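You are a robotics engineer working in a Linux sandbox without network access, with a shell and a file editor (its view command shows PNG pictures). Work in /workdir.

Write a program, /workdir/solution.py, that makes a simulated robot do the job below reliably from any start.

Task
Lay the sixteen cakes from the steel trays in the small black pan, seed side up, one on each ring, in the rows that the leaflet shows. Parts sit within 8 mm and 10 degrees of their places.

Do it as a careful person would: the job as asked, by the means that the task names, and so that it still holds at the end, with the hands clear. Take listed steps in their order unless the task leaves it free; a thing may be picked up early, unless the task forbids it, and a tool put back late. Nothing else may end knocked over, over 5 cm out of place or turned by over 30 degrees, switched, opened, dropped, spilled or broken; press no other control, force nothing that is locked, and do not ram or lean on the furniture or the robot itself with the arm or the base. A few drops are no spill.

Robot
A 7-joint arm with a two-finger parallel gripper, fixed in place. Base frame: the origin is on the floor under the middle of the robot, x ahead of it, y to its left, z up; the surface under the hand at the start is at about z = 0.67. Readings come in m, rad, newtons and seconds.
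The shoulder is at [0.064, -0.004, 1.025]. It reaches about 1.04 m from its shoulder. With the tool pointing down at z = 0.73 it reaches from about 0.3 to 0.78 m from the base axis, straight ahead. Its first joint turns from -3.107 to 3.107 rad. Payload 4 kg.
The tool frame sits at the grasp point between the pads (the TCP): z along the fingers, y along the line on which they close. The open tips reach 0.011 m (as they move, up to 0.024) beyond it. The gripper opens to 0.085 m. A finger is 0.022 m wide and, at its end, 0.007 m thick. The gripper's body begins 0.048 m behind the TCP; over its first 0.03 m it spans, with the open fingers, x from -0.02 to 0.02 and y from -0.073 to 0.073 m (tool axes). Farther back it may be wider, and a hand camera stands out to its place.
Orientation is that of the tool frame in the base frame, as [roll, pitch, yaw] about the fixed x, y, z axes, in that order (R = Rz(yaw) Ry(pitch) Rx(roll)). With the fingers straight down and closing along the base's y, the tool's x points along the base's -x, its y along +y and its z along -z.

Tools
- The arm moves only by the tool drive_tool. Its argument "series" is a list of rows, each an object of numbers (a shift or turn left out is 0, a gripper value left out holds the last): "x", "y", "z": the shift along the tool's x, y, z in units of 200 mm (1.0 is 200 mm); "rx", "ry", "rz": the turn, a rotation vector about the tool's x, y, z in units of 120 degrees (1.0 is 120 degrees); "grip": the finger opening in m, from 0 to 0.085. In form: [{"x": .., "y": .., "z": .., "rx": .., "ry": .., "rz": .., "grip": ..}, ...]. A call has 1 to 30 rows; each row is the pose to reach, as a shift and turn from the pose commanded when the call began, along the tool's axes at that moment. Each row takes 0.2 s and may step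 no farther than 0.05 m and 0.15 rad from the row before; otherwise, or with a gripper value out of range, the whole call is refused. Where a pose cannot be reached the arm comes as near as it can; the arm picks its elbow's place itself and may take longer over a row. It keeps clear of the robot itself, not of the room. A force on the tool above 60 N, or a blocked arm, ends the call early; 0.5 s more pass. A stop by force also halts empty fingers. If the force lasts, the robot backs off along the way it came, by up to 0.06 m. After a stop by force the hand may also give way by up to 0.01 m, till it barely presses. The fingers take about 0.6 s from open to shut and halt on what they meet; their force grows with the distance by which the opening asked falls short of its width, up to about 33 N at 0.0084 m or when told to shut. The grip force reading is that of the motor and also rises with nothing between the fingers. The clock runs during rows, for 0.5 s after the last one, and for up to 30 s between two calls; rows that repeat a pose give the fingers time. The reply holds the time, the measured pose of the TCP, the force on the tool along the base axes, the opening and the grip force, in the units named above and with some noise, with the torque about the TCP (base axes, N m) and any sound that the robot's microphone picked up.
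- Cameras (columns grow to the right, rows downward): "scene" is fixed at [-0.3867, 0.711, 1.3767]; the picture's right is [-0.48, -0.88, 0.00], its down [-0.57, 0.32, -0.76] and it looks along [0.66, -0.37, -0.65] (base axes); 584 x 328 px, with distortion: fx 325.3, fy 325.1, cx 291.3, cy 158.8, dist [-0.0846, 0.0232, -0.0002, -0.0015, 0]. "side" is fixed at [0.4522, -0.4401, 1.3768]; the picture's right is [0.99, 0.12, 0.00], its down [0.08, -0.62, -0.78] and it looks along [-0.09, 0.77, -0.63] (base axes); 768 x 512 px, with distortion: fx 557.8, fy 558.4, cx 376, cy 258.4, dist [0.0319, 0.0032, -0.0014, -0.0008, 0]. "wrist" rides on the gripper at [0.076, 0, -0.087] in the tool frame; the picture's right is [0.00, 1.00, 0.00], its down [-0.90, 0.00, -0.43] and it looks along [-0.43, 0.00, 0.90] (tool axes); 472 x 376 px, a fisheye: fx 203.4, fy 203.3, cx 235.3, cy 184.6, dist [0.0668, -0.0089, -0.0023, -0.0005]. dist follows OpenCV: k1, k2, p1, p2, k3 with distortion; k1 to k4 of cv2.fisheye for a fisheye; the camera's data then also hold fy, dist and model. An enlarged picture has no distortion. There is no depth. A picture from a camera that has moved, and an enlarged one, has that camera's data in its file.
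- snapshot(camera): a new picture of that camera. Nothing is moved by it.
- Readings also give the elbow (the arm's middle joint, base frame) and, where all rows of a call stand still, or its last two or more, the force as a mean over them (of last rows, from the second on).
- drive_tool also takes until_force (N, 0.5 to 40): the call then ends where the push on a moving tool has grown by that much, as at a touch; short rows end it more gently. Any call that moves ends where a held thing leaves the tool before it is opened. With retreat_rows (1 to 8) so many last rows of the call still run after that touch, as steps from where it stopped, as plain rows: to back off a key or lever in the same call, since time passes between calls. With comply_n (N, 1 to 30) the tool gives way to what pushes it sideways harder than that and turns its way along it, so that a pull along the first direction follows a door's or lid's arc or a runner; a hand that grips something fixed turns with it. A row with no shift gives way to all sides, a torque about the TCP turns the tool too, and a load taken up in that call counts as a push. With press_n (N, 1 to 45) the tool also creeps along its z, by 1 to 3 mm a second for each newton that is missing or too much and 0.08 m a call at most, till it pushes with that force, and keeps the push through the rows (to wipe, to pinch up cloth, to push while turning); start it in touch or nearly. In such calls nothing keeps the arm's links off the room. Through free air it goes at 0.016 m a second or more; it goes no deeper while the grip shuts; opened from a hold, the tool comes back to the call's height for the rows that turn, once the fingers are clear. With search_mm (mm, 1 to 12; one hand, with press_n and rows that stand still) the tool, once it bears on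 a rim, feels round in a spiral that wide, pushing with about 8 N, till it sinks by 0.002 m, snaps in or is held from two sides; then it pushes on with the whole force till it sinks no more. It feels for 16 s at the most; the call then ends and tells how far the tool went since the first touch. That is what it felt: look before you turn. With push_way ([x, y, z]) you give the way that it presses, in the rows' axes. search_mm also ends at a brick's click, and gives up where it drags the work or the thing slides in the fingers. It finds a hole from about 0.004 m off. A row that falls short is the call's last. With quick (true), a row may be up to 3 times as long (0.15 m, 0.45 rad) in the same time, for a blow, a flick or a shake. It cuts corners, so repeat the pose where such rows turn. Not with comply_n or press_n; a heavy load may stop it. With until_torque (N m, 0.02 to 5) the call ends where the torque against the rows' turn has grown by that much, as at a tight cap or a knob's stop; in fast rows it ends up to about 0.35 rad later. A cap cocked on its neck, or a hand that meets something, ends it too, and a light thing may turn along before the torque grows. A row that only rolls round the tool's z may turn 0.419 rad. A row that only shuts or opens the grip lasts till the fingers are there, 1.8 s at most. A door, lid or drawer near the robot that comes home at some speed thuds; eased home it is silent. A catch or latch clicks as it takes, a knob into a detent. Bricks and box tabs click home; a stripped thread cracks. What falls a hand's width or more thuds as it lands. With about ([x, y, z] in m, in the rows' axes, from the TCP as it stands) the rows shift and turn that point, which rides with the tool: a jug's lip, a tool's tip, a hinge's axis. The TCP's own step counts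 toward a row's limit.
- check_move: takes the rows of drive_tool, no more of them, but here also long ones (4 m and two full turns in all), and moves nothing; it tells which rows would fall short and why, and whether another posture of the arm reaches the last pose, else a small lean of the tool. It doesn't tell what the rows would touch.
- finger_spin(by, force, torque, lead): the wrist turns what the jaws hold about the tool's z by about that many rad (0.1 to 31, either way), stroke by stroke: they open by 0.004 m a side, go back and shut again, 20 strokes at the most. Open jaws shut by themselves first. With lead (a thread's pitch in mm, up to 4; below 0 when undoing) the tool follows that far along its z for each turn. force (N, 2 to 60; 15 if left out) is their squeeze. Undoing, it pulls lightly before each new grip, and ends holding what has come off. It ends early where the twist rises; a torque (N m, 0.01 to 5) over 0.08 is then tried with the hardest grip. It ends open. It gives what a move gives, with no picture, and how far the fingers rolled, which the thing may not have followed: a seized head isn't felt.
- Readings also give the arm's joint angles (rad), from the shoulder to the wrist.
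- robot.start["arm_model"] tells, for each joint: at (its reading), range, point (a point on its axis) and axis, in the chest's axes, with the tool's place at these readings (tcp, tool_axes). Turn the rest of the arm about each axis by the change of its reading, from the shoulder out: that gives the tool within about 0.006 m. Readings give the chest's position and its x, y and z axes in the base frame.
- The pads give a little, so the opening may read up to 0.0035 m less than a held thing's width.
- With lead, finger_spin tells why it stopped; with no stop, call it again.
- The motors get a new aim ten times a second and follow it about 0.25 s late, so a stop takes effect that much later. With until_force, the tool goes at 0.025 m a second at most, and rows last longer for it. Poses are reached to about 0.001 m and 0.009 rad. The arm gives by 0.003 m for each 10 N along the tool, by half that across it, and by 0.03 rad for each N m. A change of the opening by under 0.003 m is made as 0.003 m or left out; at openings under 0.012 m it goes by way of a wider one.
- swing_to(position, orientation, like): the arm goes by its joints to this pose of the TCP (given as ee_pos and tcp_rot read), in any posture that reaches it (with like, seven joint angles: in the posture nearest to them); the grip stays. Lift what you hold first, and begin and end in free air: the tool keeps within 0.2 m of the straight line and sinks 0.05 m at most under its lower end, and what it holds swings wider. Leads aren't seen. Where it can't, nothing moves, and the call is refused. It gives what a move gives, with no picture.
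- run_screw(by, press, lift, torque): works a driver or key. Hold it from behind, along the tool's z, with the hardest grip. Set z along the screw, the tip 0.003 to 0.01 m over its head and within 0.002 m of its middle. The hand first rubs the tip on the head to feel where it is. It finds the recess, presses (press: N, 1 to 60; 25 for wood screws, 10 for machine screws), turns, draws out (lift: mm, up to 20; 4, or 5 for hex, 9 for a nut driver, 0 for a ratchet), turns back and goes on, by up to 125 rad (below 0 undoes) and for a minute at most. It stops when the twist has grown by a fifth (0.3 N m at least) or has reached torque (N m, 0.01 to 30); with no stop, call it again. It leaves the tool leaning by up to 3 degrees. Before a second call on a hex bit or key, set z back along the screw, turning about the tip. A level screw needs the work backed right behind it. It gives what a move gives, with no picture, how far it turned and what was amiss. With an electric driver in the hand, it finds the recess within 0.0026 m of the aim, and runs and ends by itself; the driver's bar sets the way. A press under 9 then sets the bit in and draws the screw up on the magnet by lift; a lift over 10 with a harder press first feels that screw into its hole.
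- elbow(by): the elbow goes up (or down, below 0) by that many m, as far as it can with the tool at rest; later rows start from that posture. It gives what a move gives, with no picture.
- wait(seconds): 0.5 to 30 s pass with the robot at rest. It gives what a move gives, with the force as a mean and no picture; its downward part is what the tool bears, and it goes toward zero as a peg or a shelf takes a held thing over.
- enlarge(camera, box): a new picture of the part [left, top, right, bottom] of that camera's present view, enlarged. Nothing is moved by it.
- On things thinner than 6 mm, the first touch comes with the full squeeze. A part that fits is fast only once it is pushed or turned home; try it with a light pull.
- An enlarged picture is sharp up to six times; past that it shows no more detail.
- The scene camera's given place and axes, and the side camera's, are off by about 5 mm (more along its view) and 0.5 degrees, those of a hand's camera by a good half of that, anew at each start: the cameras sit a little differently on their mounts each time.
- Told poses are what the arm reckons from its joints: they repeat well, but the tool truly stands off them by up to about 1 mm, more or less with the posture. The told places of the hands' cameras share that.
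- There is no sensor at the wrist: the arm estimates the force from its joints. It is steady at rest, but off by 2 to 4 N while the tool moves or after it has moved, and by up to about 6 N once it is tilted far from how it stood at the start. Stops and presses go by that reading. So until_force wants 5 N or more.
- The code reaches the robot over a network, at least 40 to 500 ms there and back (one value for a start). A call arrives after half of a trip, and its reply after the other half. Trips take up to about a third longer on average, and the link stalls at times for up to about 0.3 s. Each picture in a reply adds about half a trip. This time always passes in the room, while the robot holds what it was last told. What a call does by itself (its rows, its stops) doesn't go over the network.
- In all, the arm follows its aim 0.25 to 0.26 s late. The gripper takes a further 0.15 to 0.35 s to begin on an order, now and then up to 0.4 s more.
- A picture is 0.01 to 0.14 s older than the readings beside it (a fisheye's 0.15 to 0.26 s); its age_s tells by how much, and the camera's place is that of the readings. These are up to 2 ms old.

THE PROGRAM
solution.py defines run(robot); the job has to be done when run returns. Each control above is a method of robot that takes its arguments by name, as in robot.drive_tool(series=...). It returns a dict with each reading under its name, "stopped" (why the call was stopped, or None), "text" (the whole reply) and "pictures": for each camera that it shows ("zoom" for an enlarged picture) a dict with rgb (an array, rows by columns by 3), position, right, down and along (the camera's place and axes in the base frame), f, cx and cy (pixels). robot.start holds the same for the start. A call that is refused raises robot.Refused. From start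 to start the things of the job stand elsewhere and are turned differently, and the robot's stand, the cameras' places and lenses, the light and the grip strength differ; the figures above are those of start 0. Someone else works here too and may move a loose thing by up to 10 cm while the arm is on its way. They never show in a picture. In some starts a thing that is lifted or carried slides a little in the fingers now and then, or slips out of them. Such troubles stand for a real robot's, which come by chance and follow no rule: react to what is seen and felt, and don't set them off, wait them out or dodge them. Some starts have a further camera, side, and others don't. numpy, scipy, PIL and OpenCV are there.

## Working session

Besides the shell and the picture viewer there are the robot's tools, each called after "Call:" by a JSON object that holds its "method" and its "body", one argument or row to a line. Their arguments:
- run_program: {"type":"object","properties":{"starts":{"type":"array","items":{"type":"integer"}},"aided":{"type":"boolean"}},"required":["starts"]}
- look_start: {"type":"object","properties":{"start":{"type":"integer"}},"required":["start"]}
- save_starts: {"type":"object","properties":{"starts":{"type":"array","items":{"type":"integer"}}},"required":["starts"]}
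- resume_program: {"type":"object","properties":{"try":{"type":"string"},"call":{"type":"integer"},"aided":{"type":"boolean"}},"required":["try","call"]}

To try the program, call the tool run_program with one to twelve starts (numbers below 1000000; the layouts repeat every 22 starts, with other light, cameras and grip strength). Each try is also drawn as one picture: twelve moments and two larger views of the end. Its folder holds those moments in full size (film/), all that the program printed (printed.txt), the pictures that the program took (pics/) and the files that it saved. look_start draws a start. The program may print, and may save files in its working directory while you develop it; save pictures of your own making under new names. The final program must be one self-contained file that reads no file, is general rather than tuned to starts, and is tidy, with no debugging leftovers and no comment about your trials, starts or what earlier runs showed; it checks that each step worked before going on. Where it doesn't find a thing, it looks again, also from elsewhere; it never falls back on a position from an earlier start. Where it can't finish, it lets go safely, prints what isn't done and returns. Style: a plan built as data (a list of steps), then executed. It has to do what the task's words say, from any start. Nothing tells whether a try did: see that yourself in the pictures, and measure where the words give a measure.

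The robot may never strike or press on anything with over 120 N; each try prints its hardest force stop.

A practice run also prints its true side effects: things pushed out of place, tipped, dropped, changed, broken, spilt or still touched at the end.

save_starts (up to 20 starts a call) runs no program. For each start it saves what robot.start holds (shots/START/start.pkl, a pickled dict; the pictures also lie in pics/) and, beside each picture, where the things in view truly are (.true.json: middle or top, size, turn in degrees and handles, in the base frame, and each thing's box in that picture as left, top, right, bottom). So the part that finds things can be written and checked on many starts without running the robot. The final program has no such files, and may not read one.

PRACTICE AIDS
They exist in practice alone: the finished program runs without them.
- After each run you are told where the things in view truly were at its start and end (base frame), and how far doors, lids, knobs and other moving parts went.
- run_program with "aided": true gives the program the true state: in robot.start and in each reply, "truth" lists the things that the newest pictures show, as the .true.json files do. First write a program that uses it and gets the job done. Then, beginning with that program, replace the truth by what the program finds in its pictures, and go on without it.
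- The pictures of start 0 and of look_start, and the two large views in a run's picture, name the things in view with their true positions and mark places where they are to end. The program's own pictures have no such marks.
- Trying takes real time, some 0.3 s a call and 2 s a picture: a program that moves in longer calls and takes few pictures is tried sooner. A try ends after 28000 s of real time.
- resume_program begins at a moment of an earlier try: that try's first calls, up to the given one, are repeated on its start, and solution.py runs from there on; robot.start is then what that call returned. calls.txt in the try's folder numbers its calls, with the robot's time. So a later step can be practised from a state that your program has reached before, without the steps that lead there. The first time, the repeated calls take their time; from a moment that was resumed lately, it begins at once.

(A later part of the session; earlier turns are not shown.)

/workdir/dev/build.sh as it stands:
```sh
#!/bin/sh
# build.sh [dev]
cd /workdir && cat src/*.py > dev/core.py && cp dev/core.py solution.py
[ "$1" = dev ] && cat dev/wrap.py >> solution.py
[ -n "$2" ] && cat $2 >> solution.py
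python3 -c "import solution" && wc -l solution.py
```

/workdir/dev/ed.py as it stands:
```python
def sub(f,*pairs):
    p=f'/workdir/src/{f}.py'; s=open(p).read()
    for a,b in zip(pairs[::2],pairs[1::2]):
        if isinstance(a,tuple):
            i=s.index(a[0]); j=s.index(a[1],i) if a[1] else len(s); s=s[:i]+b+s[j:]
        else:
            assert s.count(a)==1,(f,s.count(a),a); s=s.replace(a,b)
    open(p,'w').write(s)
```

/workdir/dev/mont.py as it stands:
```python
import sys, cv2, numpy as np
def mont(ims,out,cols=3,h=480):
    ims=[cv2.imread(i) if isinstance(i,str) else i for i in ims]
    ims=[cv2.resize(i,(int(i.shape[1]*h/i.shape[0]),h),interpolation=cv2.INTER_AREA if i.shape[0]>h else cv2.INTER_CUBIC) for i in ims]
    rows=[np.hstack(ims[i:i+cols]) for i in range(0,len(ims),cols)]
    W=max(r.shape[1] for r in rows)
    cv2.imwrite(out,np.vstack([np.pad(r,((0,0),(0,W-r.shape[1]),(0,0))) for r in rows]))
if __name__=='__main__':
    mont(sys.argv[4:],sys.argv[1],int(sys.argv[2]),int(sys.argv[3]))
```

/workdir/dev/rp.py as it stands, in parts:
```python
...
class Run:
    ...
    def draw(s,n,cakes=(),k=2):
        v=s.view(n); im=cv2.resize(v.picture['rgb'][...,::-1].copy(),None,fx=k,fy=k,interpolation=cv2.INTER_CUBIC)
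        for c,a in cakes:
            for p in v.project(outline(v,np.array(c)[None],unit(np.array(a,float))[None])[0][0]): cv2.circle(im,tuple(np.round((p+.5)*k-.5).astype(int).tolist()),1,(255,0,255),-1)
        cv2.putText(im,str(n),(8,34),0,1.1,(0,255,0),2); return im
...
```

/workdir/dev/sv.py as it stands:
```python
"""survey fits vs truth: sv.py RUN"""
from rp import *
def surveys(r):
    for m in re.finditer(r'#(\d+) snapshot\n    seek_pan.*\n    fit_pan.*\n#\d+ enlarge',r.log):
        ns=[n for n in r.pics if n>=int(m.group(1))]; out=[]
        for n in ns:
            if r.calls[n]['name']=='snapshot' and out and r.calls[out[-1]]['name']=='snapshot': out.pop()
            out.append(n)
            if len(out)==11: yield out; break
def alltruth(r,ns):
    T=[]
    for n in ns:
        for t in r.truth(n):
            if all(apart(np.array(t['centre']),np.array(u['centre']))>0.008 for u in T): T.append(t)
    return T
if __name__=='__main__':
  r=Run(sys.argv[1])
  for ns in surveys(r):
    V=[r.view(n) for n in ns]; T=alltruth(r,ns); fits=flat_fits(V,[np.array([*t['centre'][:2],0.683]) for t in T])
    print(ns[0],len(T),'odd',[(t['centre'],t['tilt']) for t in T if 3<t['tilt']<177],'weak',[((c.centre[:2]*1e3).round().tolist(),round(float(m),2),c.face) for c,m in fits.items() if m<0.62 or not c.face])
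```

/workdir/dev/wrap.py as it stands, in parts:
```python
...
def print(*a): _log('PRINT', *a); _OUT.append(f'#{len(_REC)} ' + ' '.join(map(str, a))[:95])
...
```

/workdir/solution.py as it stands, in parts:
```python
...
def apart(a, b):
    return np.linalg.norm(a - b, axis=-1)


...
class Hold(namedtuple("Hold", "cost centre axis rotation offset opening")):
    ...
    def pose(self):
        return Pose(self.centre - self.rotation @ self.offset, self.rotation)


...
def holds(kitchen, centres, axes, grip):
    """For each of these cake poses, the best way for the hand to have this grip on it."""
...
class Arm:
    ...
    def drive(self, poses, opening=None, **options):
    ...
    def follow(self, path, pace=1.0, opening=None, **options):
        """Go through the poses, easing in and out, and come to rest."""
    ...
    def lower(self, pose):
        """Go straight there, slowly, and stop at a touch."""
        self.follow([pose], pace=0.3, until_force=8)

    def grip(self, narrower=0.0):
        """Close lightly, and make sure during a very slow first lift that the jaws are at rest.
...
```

View /workdir/v/a.png

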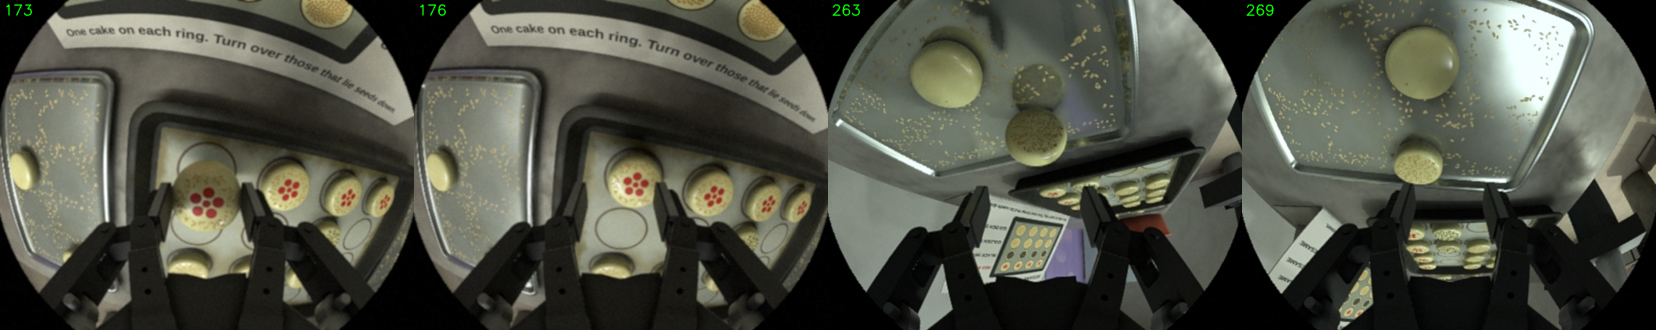

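```bash
cd /workdir/dev && python3 - <<'E'
import pickle,numpy as np
from collections import defaultdict
D=pickle.load(open('grips.pkl','rb'))
rows=[]
H=defaultdict(lambda:[0,0]); 
for k,L in D.items():
    off=[q[1][0]-g for n,g,q in L if len(q)>1 and not q[1][2] and abs(q[1][0]-g)<1.6]
    A=defaultdict(lambda:[0,0])
    for n,g,q in L:
        A[round(g,1)][1]+=1; A[round(g,1)][0]+=len(q)>2
        if len(q)>1 and q[0][1]<3.5:
            h=H[round((q[0][0]-g)/.3)*.3]; h[1]+=1; h[0]+=abs(q[1][0]-g)>1.7 or q[1][1]>3.5
    rows.append((np.mean(off),k,' '.join('%.1f:%d/%d'%(g,*A[g]) for g in sorted(A))))
rows.sort(); print('mean offsets',[round(float(r[0]),2) for r in rows])
for r in rows[-6:]: print('%.2f'%r[0],*r[1:])
print('hunting by first offset',{round(k,1):tuple(map(int,H[k])) for k in sorted(H) if H[k][1]>4})
# later trouble on accepted grips, by true opening
L=defaultdict(lambda:[0,0,0,[]])
for k,G in D.items():
    for n,g,q in G:
        if len(q)>2:
            e=L[round(q[1][0]/.4)*.4]; e[0]+=1; e[1]+=any(abs(o-g)>1.7 for o,f,s in q[2:]); e[2]+=any(s for o,f,s in q[2:]); e[3]+=[f for o,f,s in q[1:]]
print({round(k,1):(v[0],v[1],v[2],round(float(np.mean(v[3])),1)) for k,v in sorted(L.items())})
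E
```

```text
mean offsets [-0.18, -0.14, -0.01, 0.0, 0.12, 0.13, 0.13, 0.16, 0.17, 0.18, 0.18, 0.19, 0.2, 0.21, 0.22, 0.25, 0.25, 0.29, 0.34, 0.4, 0.42, 0.42, 0.45, 0.45, 0.51, 0.55, 0.56, 0.6, 0.63, 0.68, 0.85, 0.87]
0.56 019_start30 49.1:6/9 49.3:2/4 49.5:8/12 49.7:3/6 49.9:9/11
0.60 020_start104 49.1:2/8 49.3:4/9 49.5:5/11 49.7:7/12 49.9:6/11
0.63 018_start30 49.1:7/11 49.3:0/3 49.5:9/14 49.7:3/6 49.9:9/12
0.68 023_start111 49.1:3/9 49.3:1/6 49.5:6/12 49.7:7/12 49.9:7/12
0.85 023_start117 49.1:1/15 49.3:2/16 49.5:6/20 49.7:11/25 49.9:4/18
0.87 023_start113 49.1:3/11 49.3:0/8 49.5:7/16 49.7:7/15 49.9:7/15
hunting by first offset {-1.2: (0, 5), -0.9: (0, 14), -0.6: (0, 22), -0.3: (0, 73), 0.0: (0, 105), 0.3: (0, 158), 0.6: (0, 308), 0.9: (11, 217), 1.2: (11, 92), 1.5: (7, 19)}
{47.2: (1, 1, 0, 3.2), 48.0: (6, 1, 0, 2.1), 48.4: (16, 0, 1, 2.0), 48.8: (42, 0, 3, 1.8), 49.2: (82, 0, 6, 1.5), 49.6: (201, 0, 32, 1.3), 50.0: (239, 0, 31, 1.2), 50.4: (203, 1, 27, 1.1), 50.8: (11, 0, 1, 1.1)}
```

```bash
cd /workdir/dev && diff -rq ../src src_023; python3 - <<'E'
from ed import sub
sub('f_arm',('    def lower(self','    def grip('),'''    def lower(self, pose):
        """Go straight there, slowly, and stop at a touch. A load may touch down a little early."""
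        try:
            self.follow([pose], pace=0.3, until_force=8)
        except Trouble:
            if not self.closed or apart(self.pose.position, pose.position) > 0.002:
                raise

''','''Then they open and try a
        slightly different width.''','''Then they open and try a
        slightly different width, and in time a looser one.''',
'''        for _ in range(12):
            with suppress(LostTouch):
                self.drive([pose], self.holds[0] - narrower)
''','''        for looser, _ in product((0, 0.0003, 0.0006), self.holds):
            with suppress(LostTouch):
                self.drive([pose], self.holds[0] + looser - narrower)
''')
E
./build.sh && sed -n '/    def lower/,/    def raise_elbow/p' ../solution.py; awk 'length>100' ../solution.py; grep -n -i -E "open\(|pickle|truth|start [0-9]|trial|debug|TODO" ../solution.py; ls ../runs/023_start111/pics | head -4; ls ../runs/023_start111/pics | wc -l; grep -c -E "snapshot|enlarge" ../runs/023_start111/calls.txt
```

```text
1580 solution.py
    def lower(self, pose):
        """Go straight there, slowly, and stop at a touch. A load may touch down a little early."""
        try:
            self.follow([pose], pace=0.3, until_force=8)
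        except Trouble:
            if not self.closed or apart(self.pose.position, pose.position) > 0.002:
                raise

    def grip(self, narrower=0.0):
        """Close lightly, and make sure during a very slow first lift that the jaws are at rest.

        On a soft thing they may hunt to and fro, which would drop it. Then they open and try a
        slightly different width, and in time a looser one.
        """
        pose, opening = self.aim, self.opening
        first_lift = [Pose(pose.position + 0.00015 * k * UP, pose.rotation) for k in range(12)]
        for looser, _ in product((0, 0.0003, 0.0006), self.holds):
            with suppress(LostTouch):
                self.drive([pose], self.holds[0] + looser - narrower)
                self.drive(first_lift)
                if -0.002 < self.reading["opening"] - self.opening < 0.00085:
                    return
            self.holds = self.holds[1:] + self.holds[:1]
            self.release(pose, opening)
        raise Trouble("the fingers don't come to rest on the cake")

    def release(self, pose, opening):
        for _ in range(4):
            with suppress(LostTouch):
                self.drive([pose], opening)
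                if self.reading["opening"] > opening - 0.003:
                    return
        raise Trouble("the fingers don't open")

    def raise_elbow(self):
335:        trials = np.vstack([best, best[np.arange(tries) % len(best)] + steps])
336:        scores = score(trials, scale)
337:        best = trials[np.argsort(-scores)[:max(1, tries // 25)]]
387:    def score(trials, scale):
389:        return (outline_match(views, *pose_of(trials), slack)
390:                - reluctance * np.linalg.norm(trials / spread, axis=1))
000_scene.json
000_scene.png
000_side.json
000_side.png
272
133
```

```bash
cd /workdir/dev && grep -c "looser" ../src/f_arm.py && cat > x9.py <<'E'

GRIP_HOLDS = tuple(g + 0.0006 for g in GRIP_HOLDS)
E
./build.sh dev dev/x9.py
```

```text
3
1638 solution.py
```

Call:
{"method": "run_program", "body": {
  "starts": [117,113],
  "aided": true
}}

```text
start 117: the program ran to its end; ended at 1043 s after 580 calls; force stops 0; side effects: none; picture: runs/024_start117/film.png
truly, at the start (base frame, m): red stamped cake middle [0.09, 0.613, 0.683], turned 4.0 degrees; red stamped cake middle [0.498, 0.158, 0.683], turned -153.0 degrees; red stamped cake middle [0.645, 0.21, 0.683], turned -74.0 degrees; red stamped cake middle [0.125, 0.768, 0.683], turned -8.0 degrees; black sesame cake middle [0.545, 0.208, 0.683], turned 161.0 degrees; black sesame cake middle [0.045, 0.564, 0.683], turned -33.0 degrees; black sesame cake middle [0.691, 0.259, 0.683], turned -131.0 degrees; black sesame cake middle [0.079, 0.717, 0.683], turned 159.0 degrees; golden sesame cake middle [-0.013, 0.616, 0.683], turned -133.0 degrees; golden sesame cake middle [0.603, 0.16, 0.683], turned -141.0 degrees; golden sesame cake middle [0.181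, 0.716, 0.683], turned 15.0 degrees; golden sesame cake middle [0.634, 0.311, 0.683], turned 17.0 degrees; golden sesame cake middle [0.556, 0.106, 0.683], turned -46.0 degrees; golden sesame cake middle [0.033, 0.668, 0.683], turned 100.0 degrees; golden sesame cake middle [0.589, 0.26, 0.683], turned -141.0 degrees; golden sesame cake middle [0.136, 0.666, 0.683], turned 47.0 degrees
truly, at the end (base frame, m): red stamped cake middle [0.347, 0.521, 0.683], turned -5.0 degrees; red stamped cake middle [0.407, 0.461, 0.683], turned -94.0 degrees; red stamped cake middle [0.467, 0.401, 0.683], turned -14.0 degrees; red stamped cake middle [0.289, 0.58, 0.683], turned -77.0 degrees; black sesame cake middle [0.36, 0.414, 0.683], turned -159.0 degrees; black sesame cake middle [0.302, 0.474, 0.683], turned -118.0 degrees; black sesame cake middle [0.421, 0.355, 0.683], turned -92.0 degrees; black sesame cake middle [0.242, 0.533, 0.683], turned 173.0 degrees; golden sesame cake middle [0.149, 0.439, 0.683], turned -142.0 degrees; golden sesame cake middle [0.327, 0.262, 0.683], turned -124.0 degrees; golden sesame cake middle [0.208, 0.38, 0.683], turned -115.0 degrees; golden sesame cake middle [0.373, 0.309, 0.683], turned 93.0 degrees; golden sesame cake middle [0.267, 0.32, 0.683], turned -53.0 degrees; golden sesame cake middle [0.195, 0.487, 0.683], turned 89.0 degrees; golden sesame cake middle [0.314, 0.367, 0.683], turned -92.0 degrees; golden sesame cake middle [0.255, 0.428, 0.683], turned 28.0 degrees
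#186 lay_on_ring failed: there is no cake between the fingers
#388 set_down_flat failed: there is no cake between the fingers
#429 lay_on_ring failed: there is no cake between the fingers
#577 Done: all sixteen cakes lie on their rings, seed side up. | calls 580 cpu 56

start 113: the program ran to its end; ended at 796 s after 411 calls; force stops 0; side effects: none; picture: runs/024_start113/film.png
truly, at the start (base frame, m): red stamped cake middle [0.118, 0.641, 0.683], turned 1.0 degrees; red stamped cake middle [0.543, 0.163, 0.683], turned -144.0 degrees; red stamped cake middle [0.68, 0.238, 0.683], turned -65.0 degrees; red stamped cake middle [0.159, 0.795, 0.683], turned -10.0 degrees; black sesame cake middle [0.581, 0.22, 0.683], turned 171.0 degrees; black sesame cake middle [0.071, 0.594, 0.683], turned -35.0 degrees; black sesame cake middle [0.717, 0.294, 0.683], turned -122.0 degrees; black sesame cake middle [0.111, 0.746, 0.683], turned 156.0 degrees; golden sesame cake middle [0.015, 0.649, 0.683], turned -135.0 degrees; golden sesame cake middle [0.646, 0.181, 0.683], turned -132.0 degrees; golden sesame cake middle [0.213, 0.74, 0.683], turned 13.0 degrees; golden sesame cake middle [0.652, 0.336, 0.683], turned 26.0 degrees; golden sesame cake middle [0.608, 0.121, 0.683], turned -36.0 degrees; golden sesame cake middle [0.063, 0.699, 0.683], turned 98.0 degrees; golden sesame cake middle [0.616, 0.278, 0.683], turned -132.0 degrees; golden sesame cake middle [0.166, 0.693, 0.683], turned 45.0 degrees
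truly, at the end (base frame, m): red stamped cake middle [0.384, 0.556, 0.683], turned -8.0 degrees; red stamped cake middle [0.442, 0.496, 0.683], turned -84.0 degrees; red stamped cake middle [0.503, 0.437, 0.683], turned -15.0 degrees; red stamped cake middle [0.324, 0.615, 0.683], turned -72.0 degrees; black sesame cake middle [0.396, 0.45, 0.683], turned -159.0 degrees; black sesame cake middle [0.336, 0.508, 0.683], turned 31.0 degrees; black sesame cake middle [0.456, 0.39, 0.683], turned -61.0 degrees; black sesame cake middle [0.277, 0.57, 0.683], turned 24.0 degrees; golden sesame cake middle [0.185, 0.475, 0.683], turned -144.0 degrees; golden sesame cake middle [0.362, 0.297, 0.683], turned -21.0 degrees; golden sesame cake middle [0.244, 0.416, 0.683], turned 133.0 degrees; golden sesame cake middle [0.408, 0.343, 0.683], turned -156.0 degrees; golden sesame cake middle [0.303, 0.355, 0.683], turned -6.0 degrees; golden sesame cake middle [0.23, 0.522, 0.683], turned 87.0 degrees; golden sesame cake middle [0.35, 0.403, 0.683], turned -102.0 degrees; golden sesame cake middle [0.29, 0.463, 0.683], turned 25.0 degrees
#408 Done: all sixteen cakes lie on their rings, seed side up. | calls 411 cpu 22
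```

```bash
cd /workdir/dev && ./build.sh && python3 ck.py '024*'
```

```text
1580 solution.py
024_start113 16 16 max 2.6 bad [] pan moved 0.6 F 4 grips 41 surveys 3 exams 0 []
024_start117 16 16 max 2.0 bad [] pan moved 0.6 F 4 grips 64 surveys 6 exams 1 []
```

```bash
cd /workdir/dev && python3 - <<'E'
from rp import *
r=Run('024_start117'); ims=[]
for e in (186,388,429):
    print(e,' | '.join('%s z%.0f o%.1f gf%.1f%s'%('ask %.1f'%(c['args']['series'][-1]['grip']*1e3) if 'grip' in c['args'].get('series',[{}])[-1] else len(c['args'].get('series',())),c['reply']['ee_pos'][2]*1e3,c['reply']['opening']*1e3,c['reply']['grasp_force'],'!'*bool(c['reply']['stopped'])) for c in r.calls[e-6:e] if 'opening' in c['reply']))
    ims.append(r.draw(e))
mont(ims,'/workdir/v/a.png',3,330)
E
```

```text
186 12 z698 o59.6 gf0.1! | ask 66.0 z698 o66.0 gf0.0 | ask 49.7 z699 o50.8 gf1.6 | 12 z700 o50.4 gf0.8 | 6 z745 o50.4 gf1.1 | 14 z746 o50.0 gf0.0!
388 8 z709 o66.4 gf0.2 | ask 50.1 z709 o50.8 gf0.9! | ask 66.0 z709 o66.8 gf0.0 | ask 49.7 z710 o50.4 gf1.4 | 12 z710 o50.0 gf1.0 | 6 z757 o49.6 gf0.0!
429 ask 49.7 z698 o50.8 gf0.9 | 12 z699 o60.0 gf0.0! | ask 66.0 z698 o66.4 gf0.0 | ask 50.5 z699 o51.2 gf1.5 | 12 z700 o50.8 gf1.4 | 6 z746 o50.4 gf0.1!
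```

View /workdir/v/a.png

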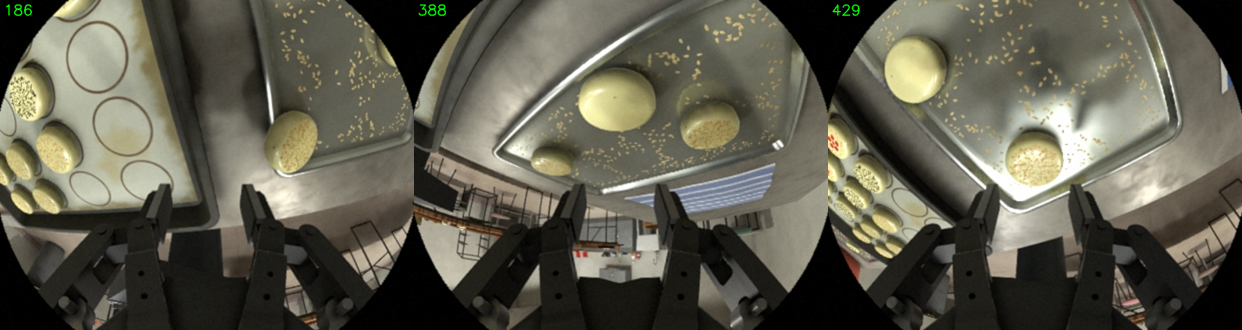

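```bash
cd /workdir/dev && python3 - <<'E'
from ed import sub
sub('f_arm','product((0, 0.0003, 0.0006), self.holds)','product((0, 0, 0.0004), self.holds)','and in time a looser one.','and at last a looser one.')
E
./build.sh && mkdir -p src_025 && cp ../src/*.py src_025/ && md5sum ../solution.py && tail -22 ../solution.py; python3 -c "print([s%22 for s in (2021,4807,13650,27183,58214,90417,141421,271828,314159,577215,693147,866025)])"
```

```text
1580 solution.py
e18d12ed4186b885891748d2dbfe73e4  ../solution.py


def run(robot):
    cook = Cook(robot)
    unfilled, fruitless = range(CAKES), 0
    for _ in range(MOST_ROUNDS):
        try:
            cook.lookout.survey(attempt=fruitless)
            unfilled, plan = cook.kitchen.unfilled_rings(), make_plan(cook.kitchen)
        except Trouble as trouble:
            print(f"looking round failed: {trouble}")
            plan = []
        if not unfilled:
            print("Done: all sixteen cakes lie on their rings, seed side up.")
            break
        fruitless = 0 if cook.execute(plan) else fruitless + 1
        if fruitless > MOST_FRUITLESS_ROUNDS:
            break
    cook.withdraw()
    for ring in unfilled:
        print(f"Not done: ring {ring % 4 + 1} from the left in row {ring // 4 + 1} from the back "
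              "hasn't been seen with its cake on it.")
[19, 11, 10, 13, 2, 19, 5, 18, 21, 1, 15, 17]
```

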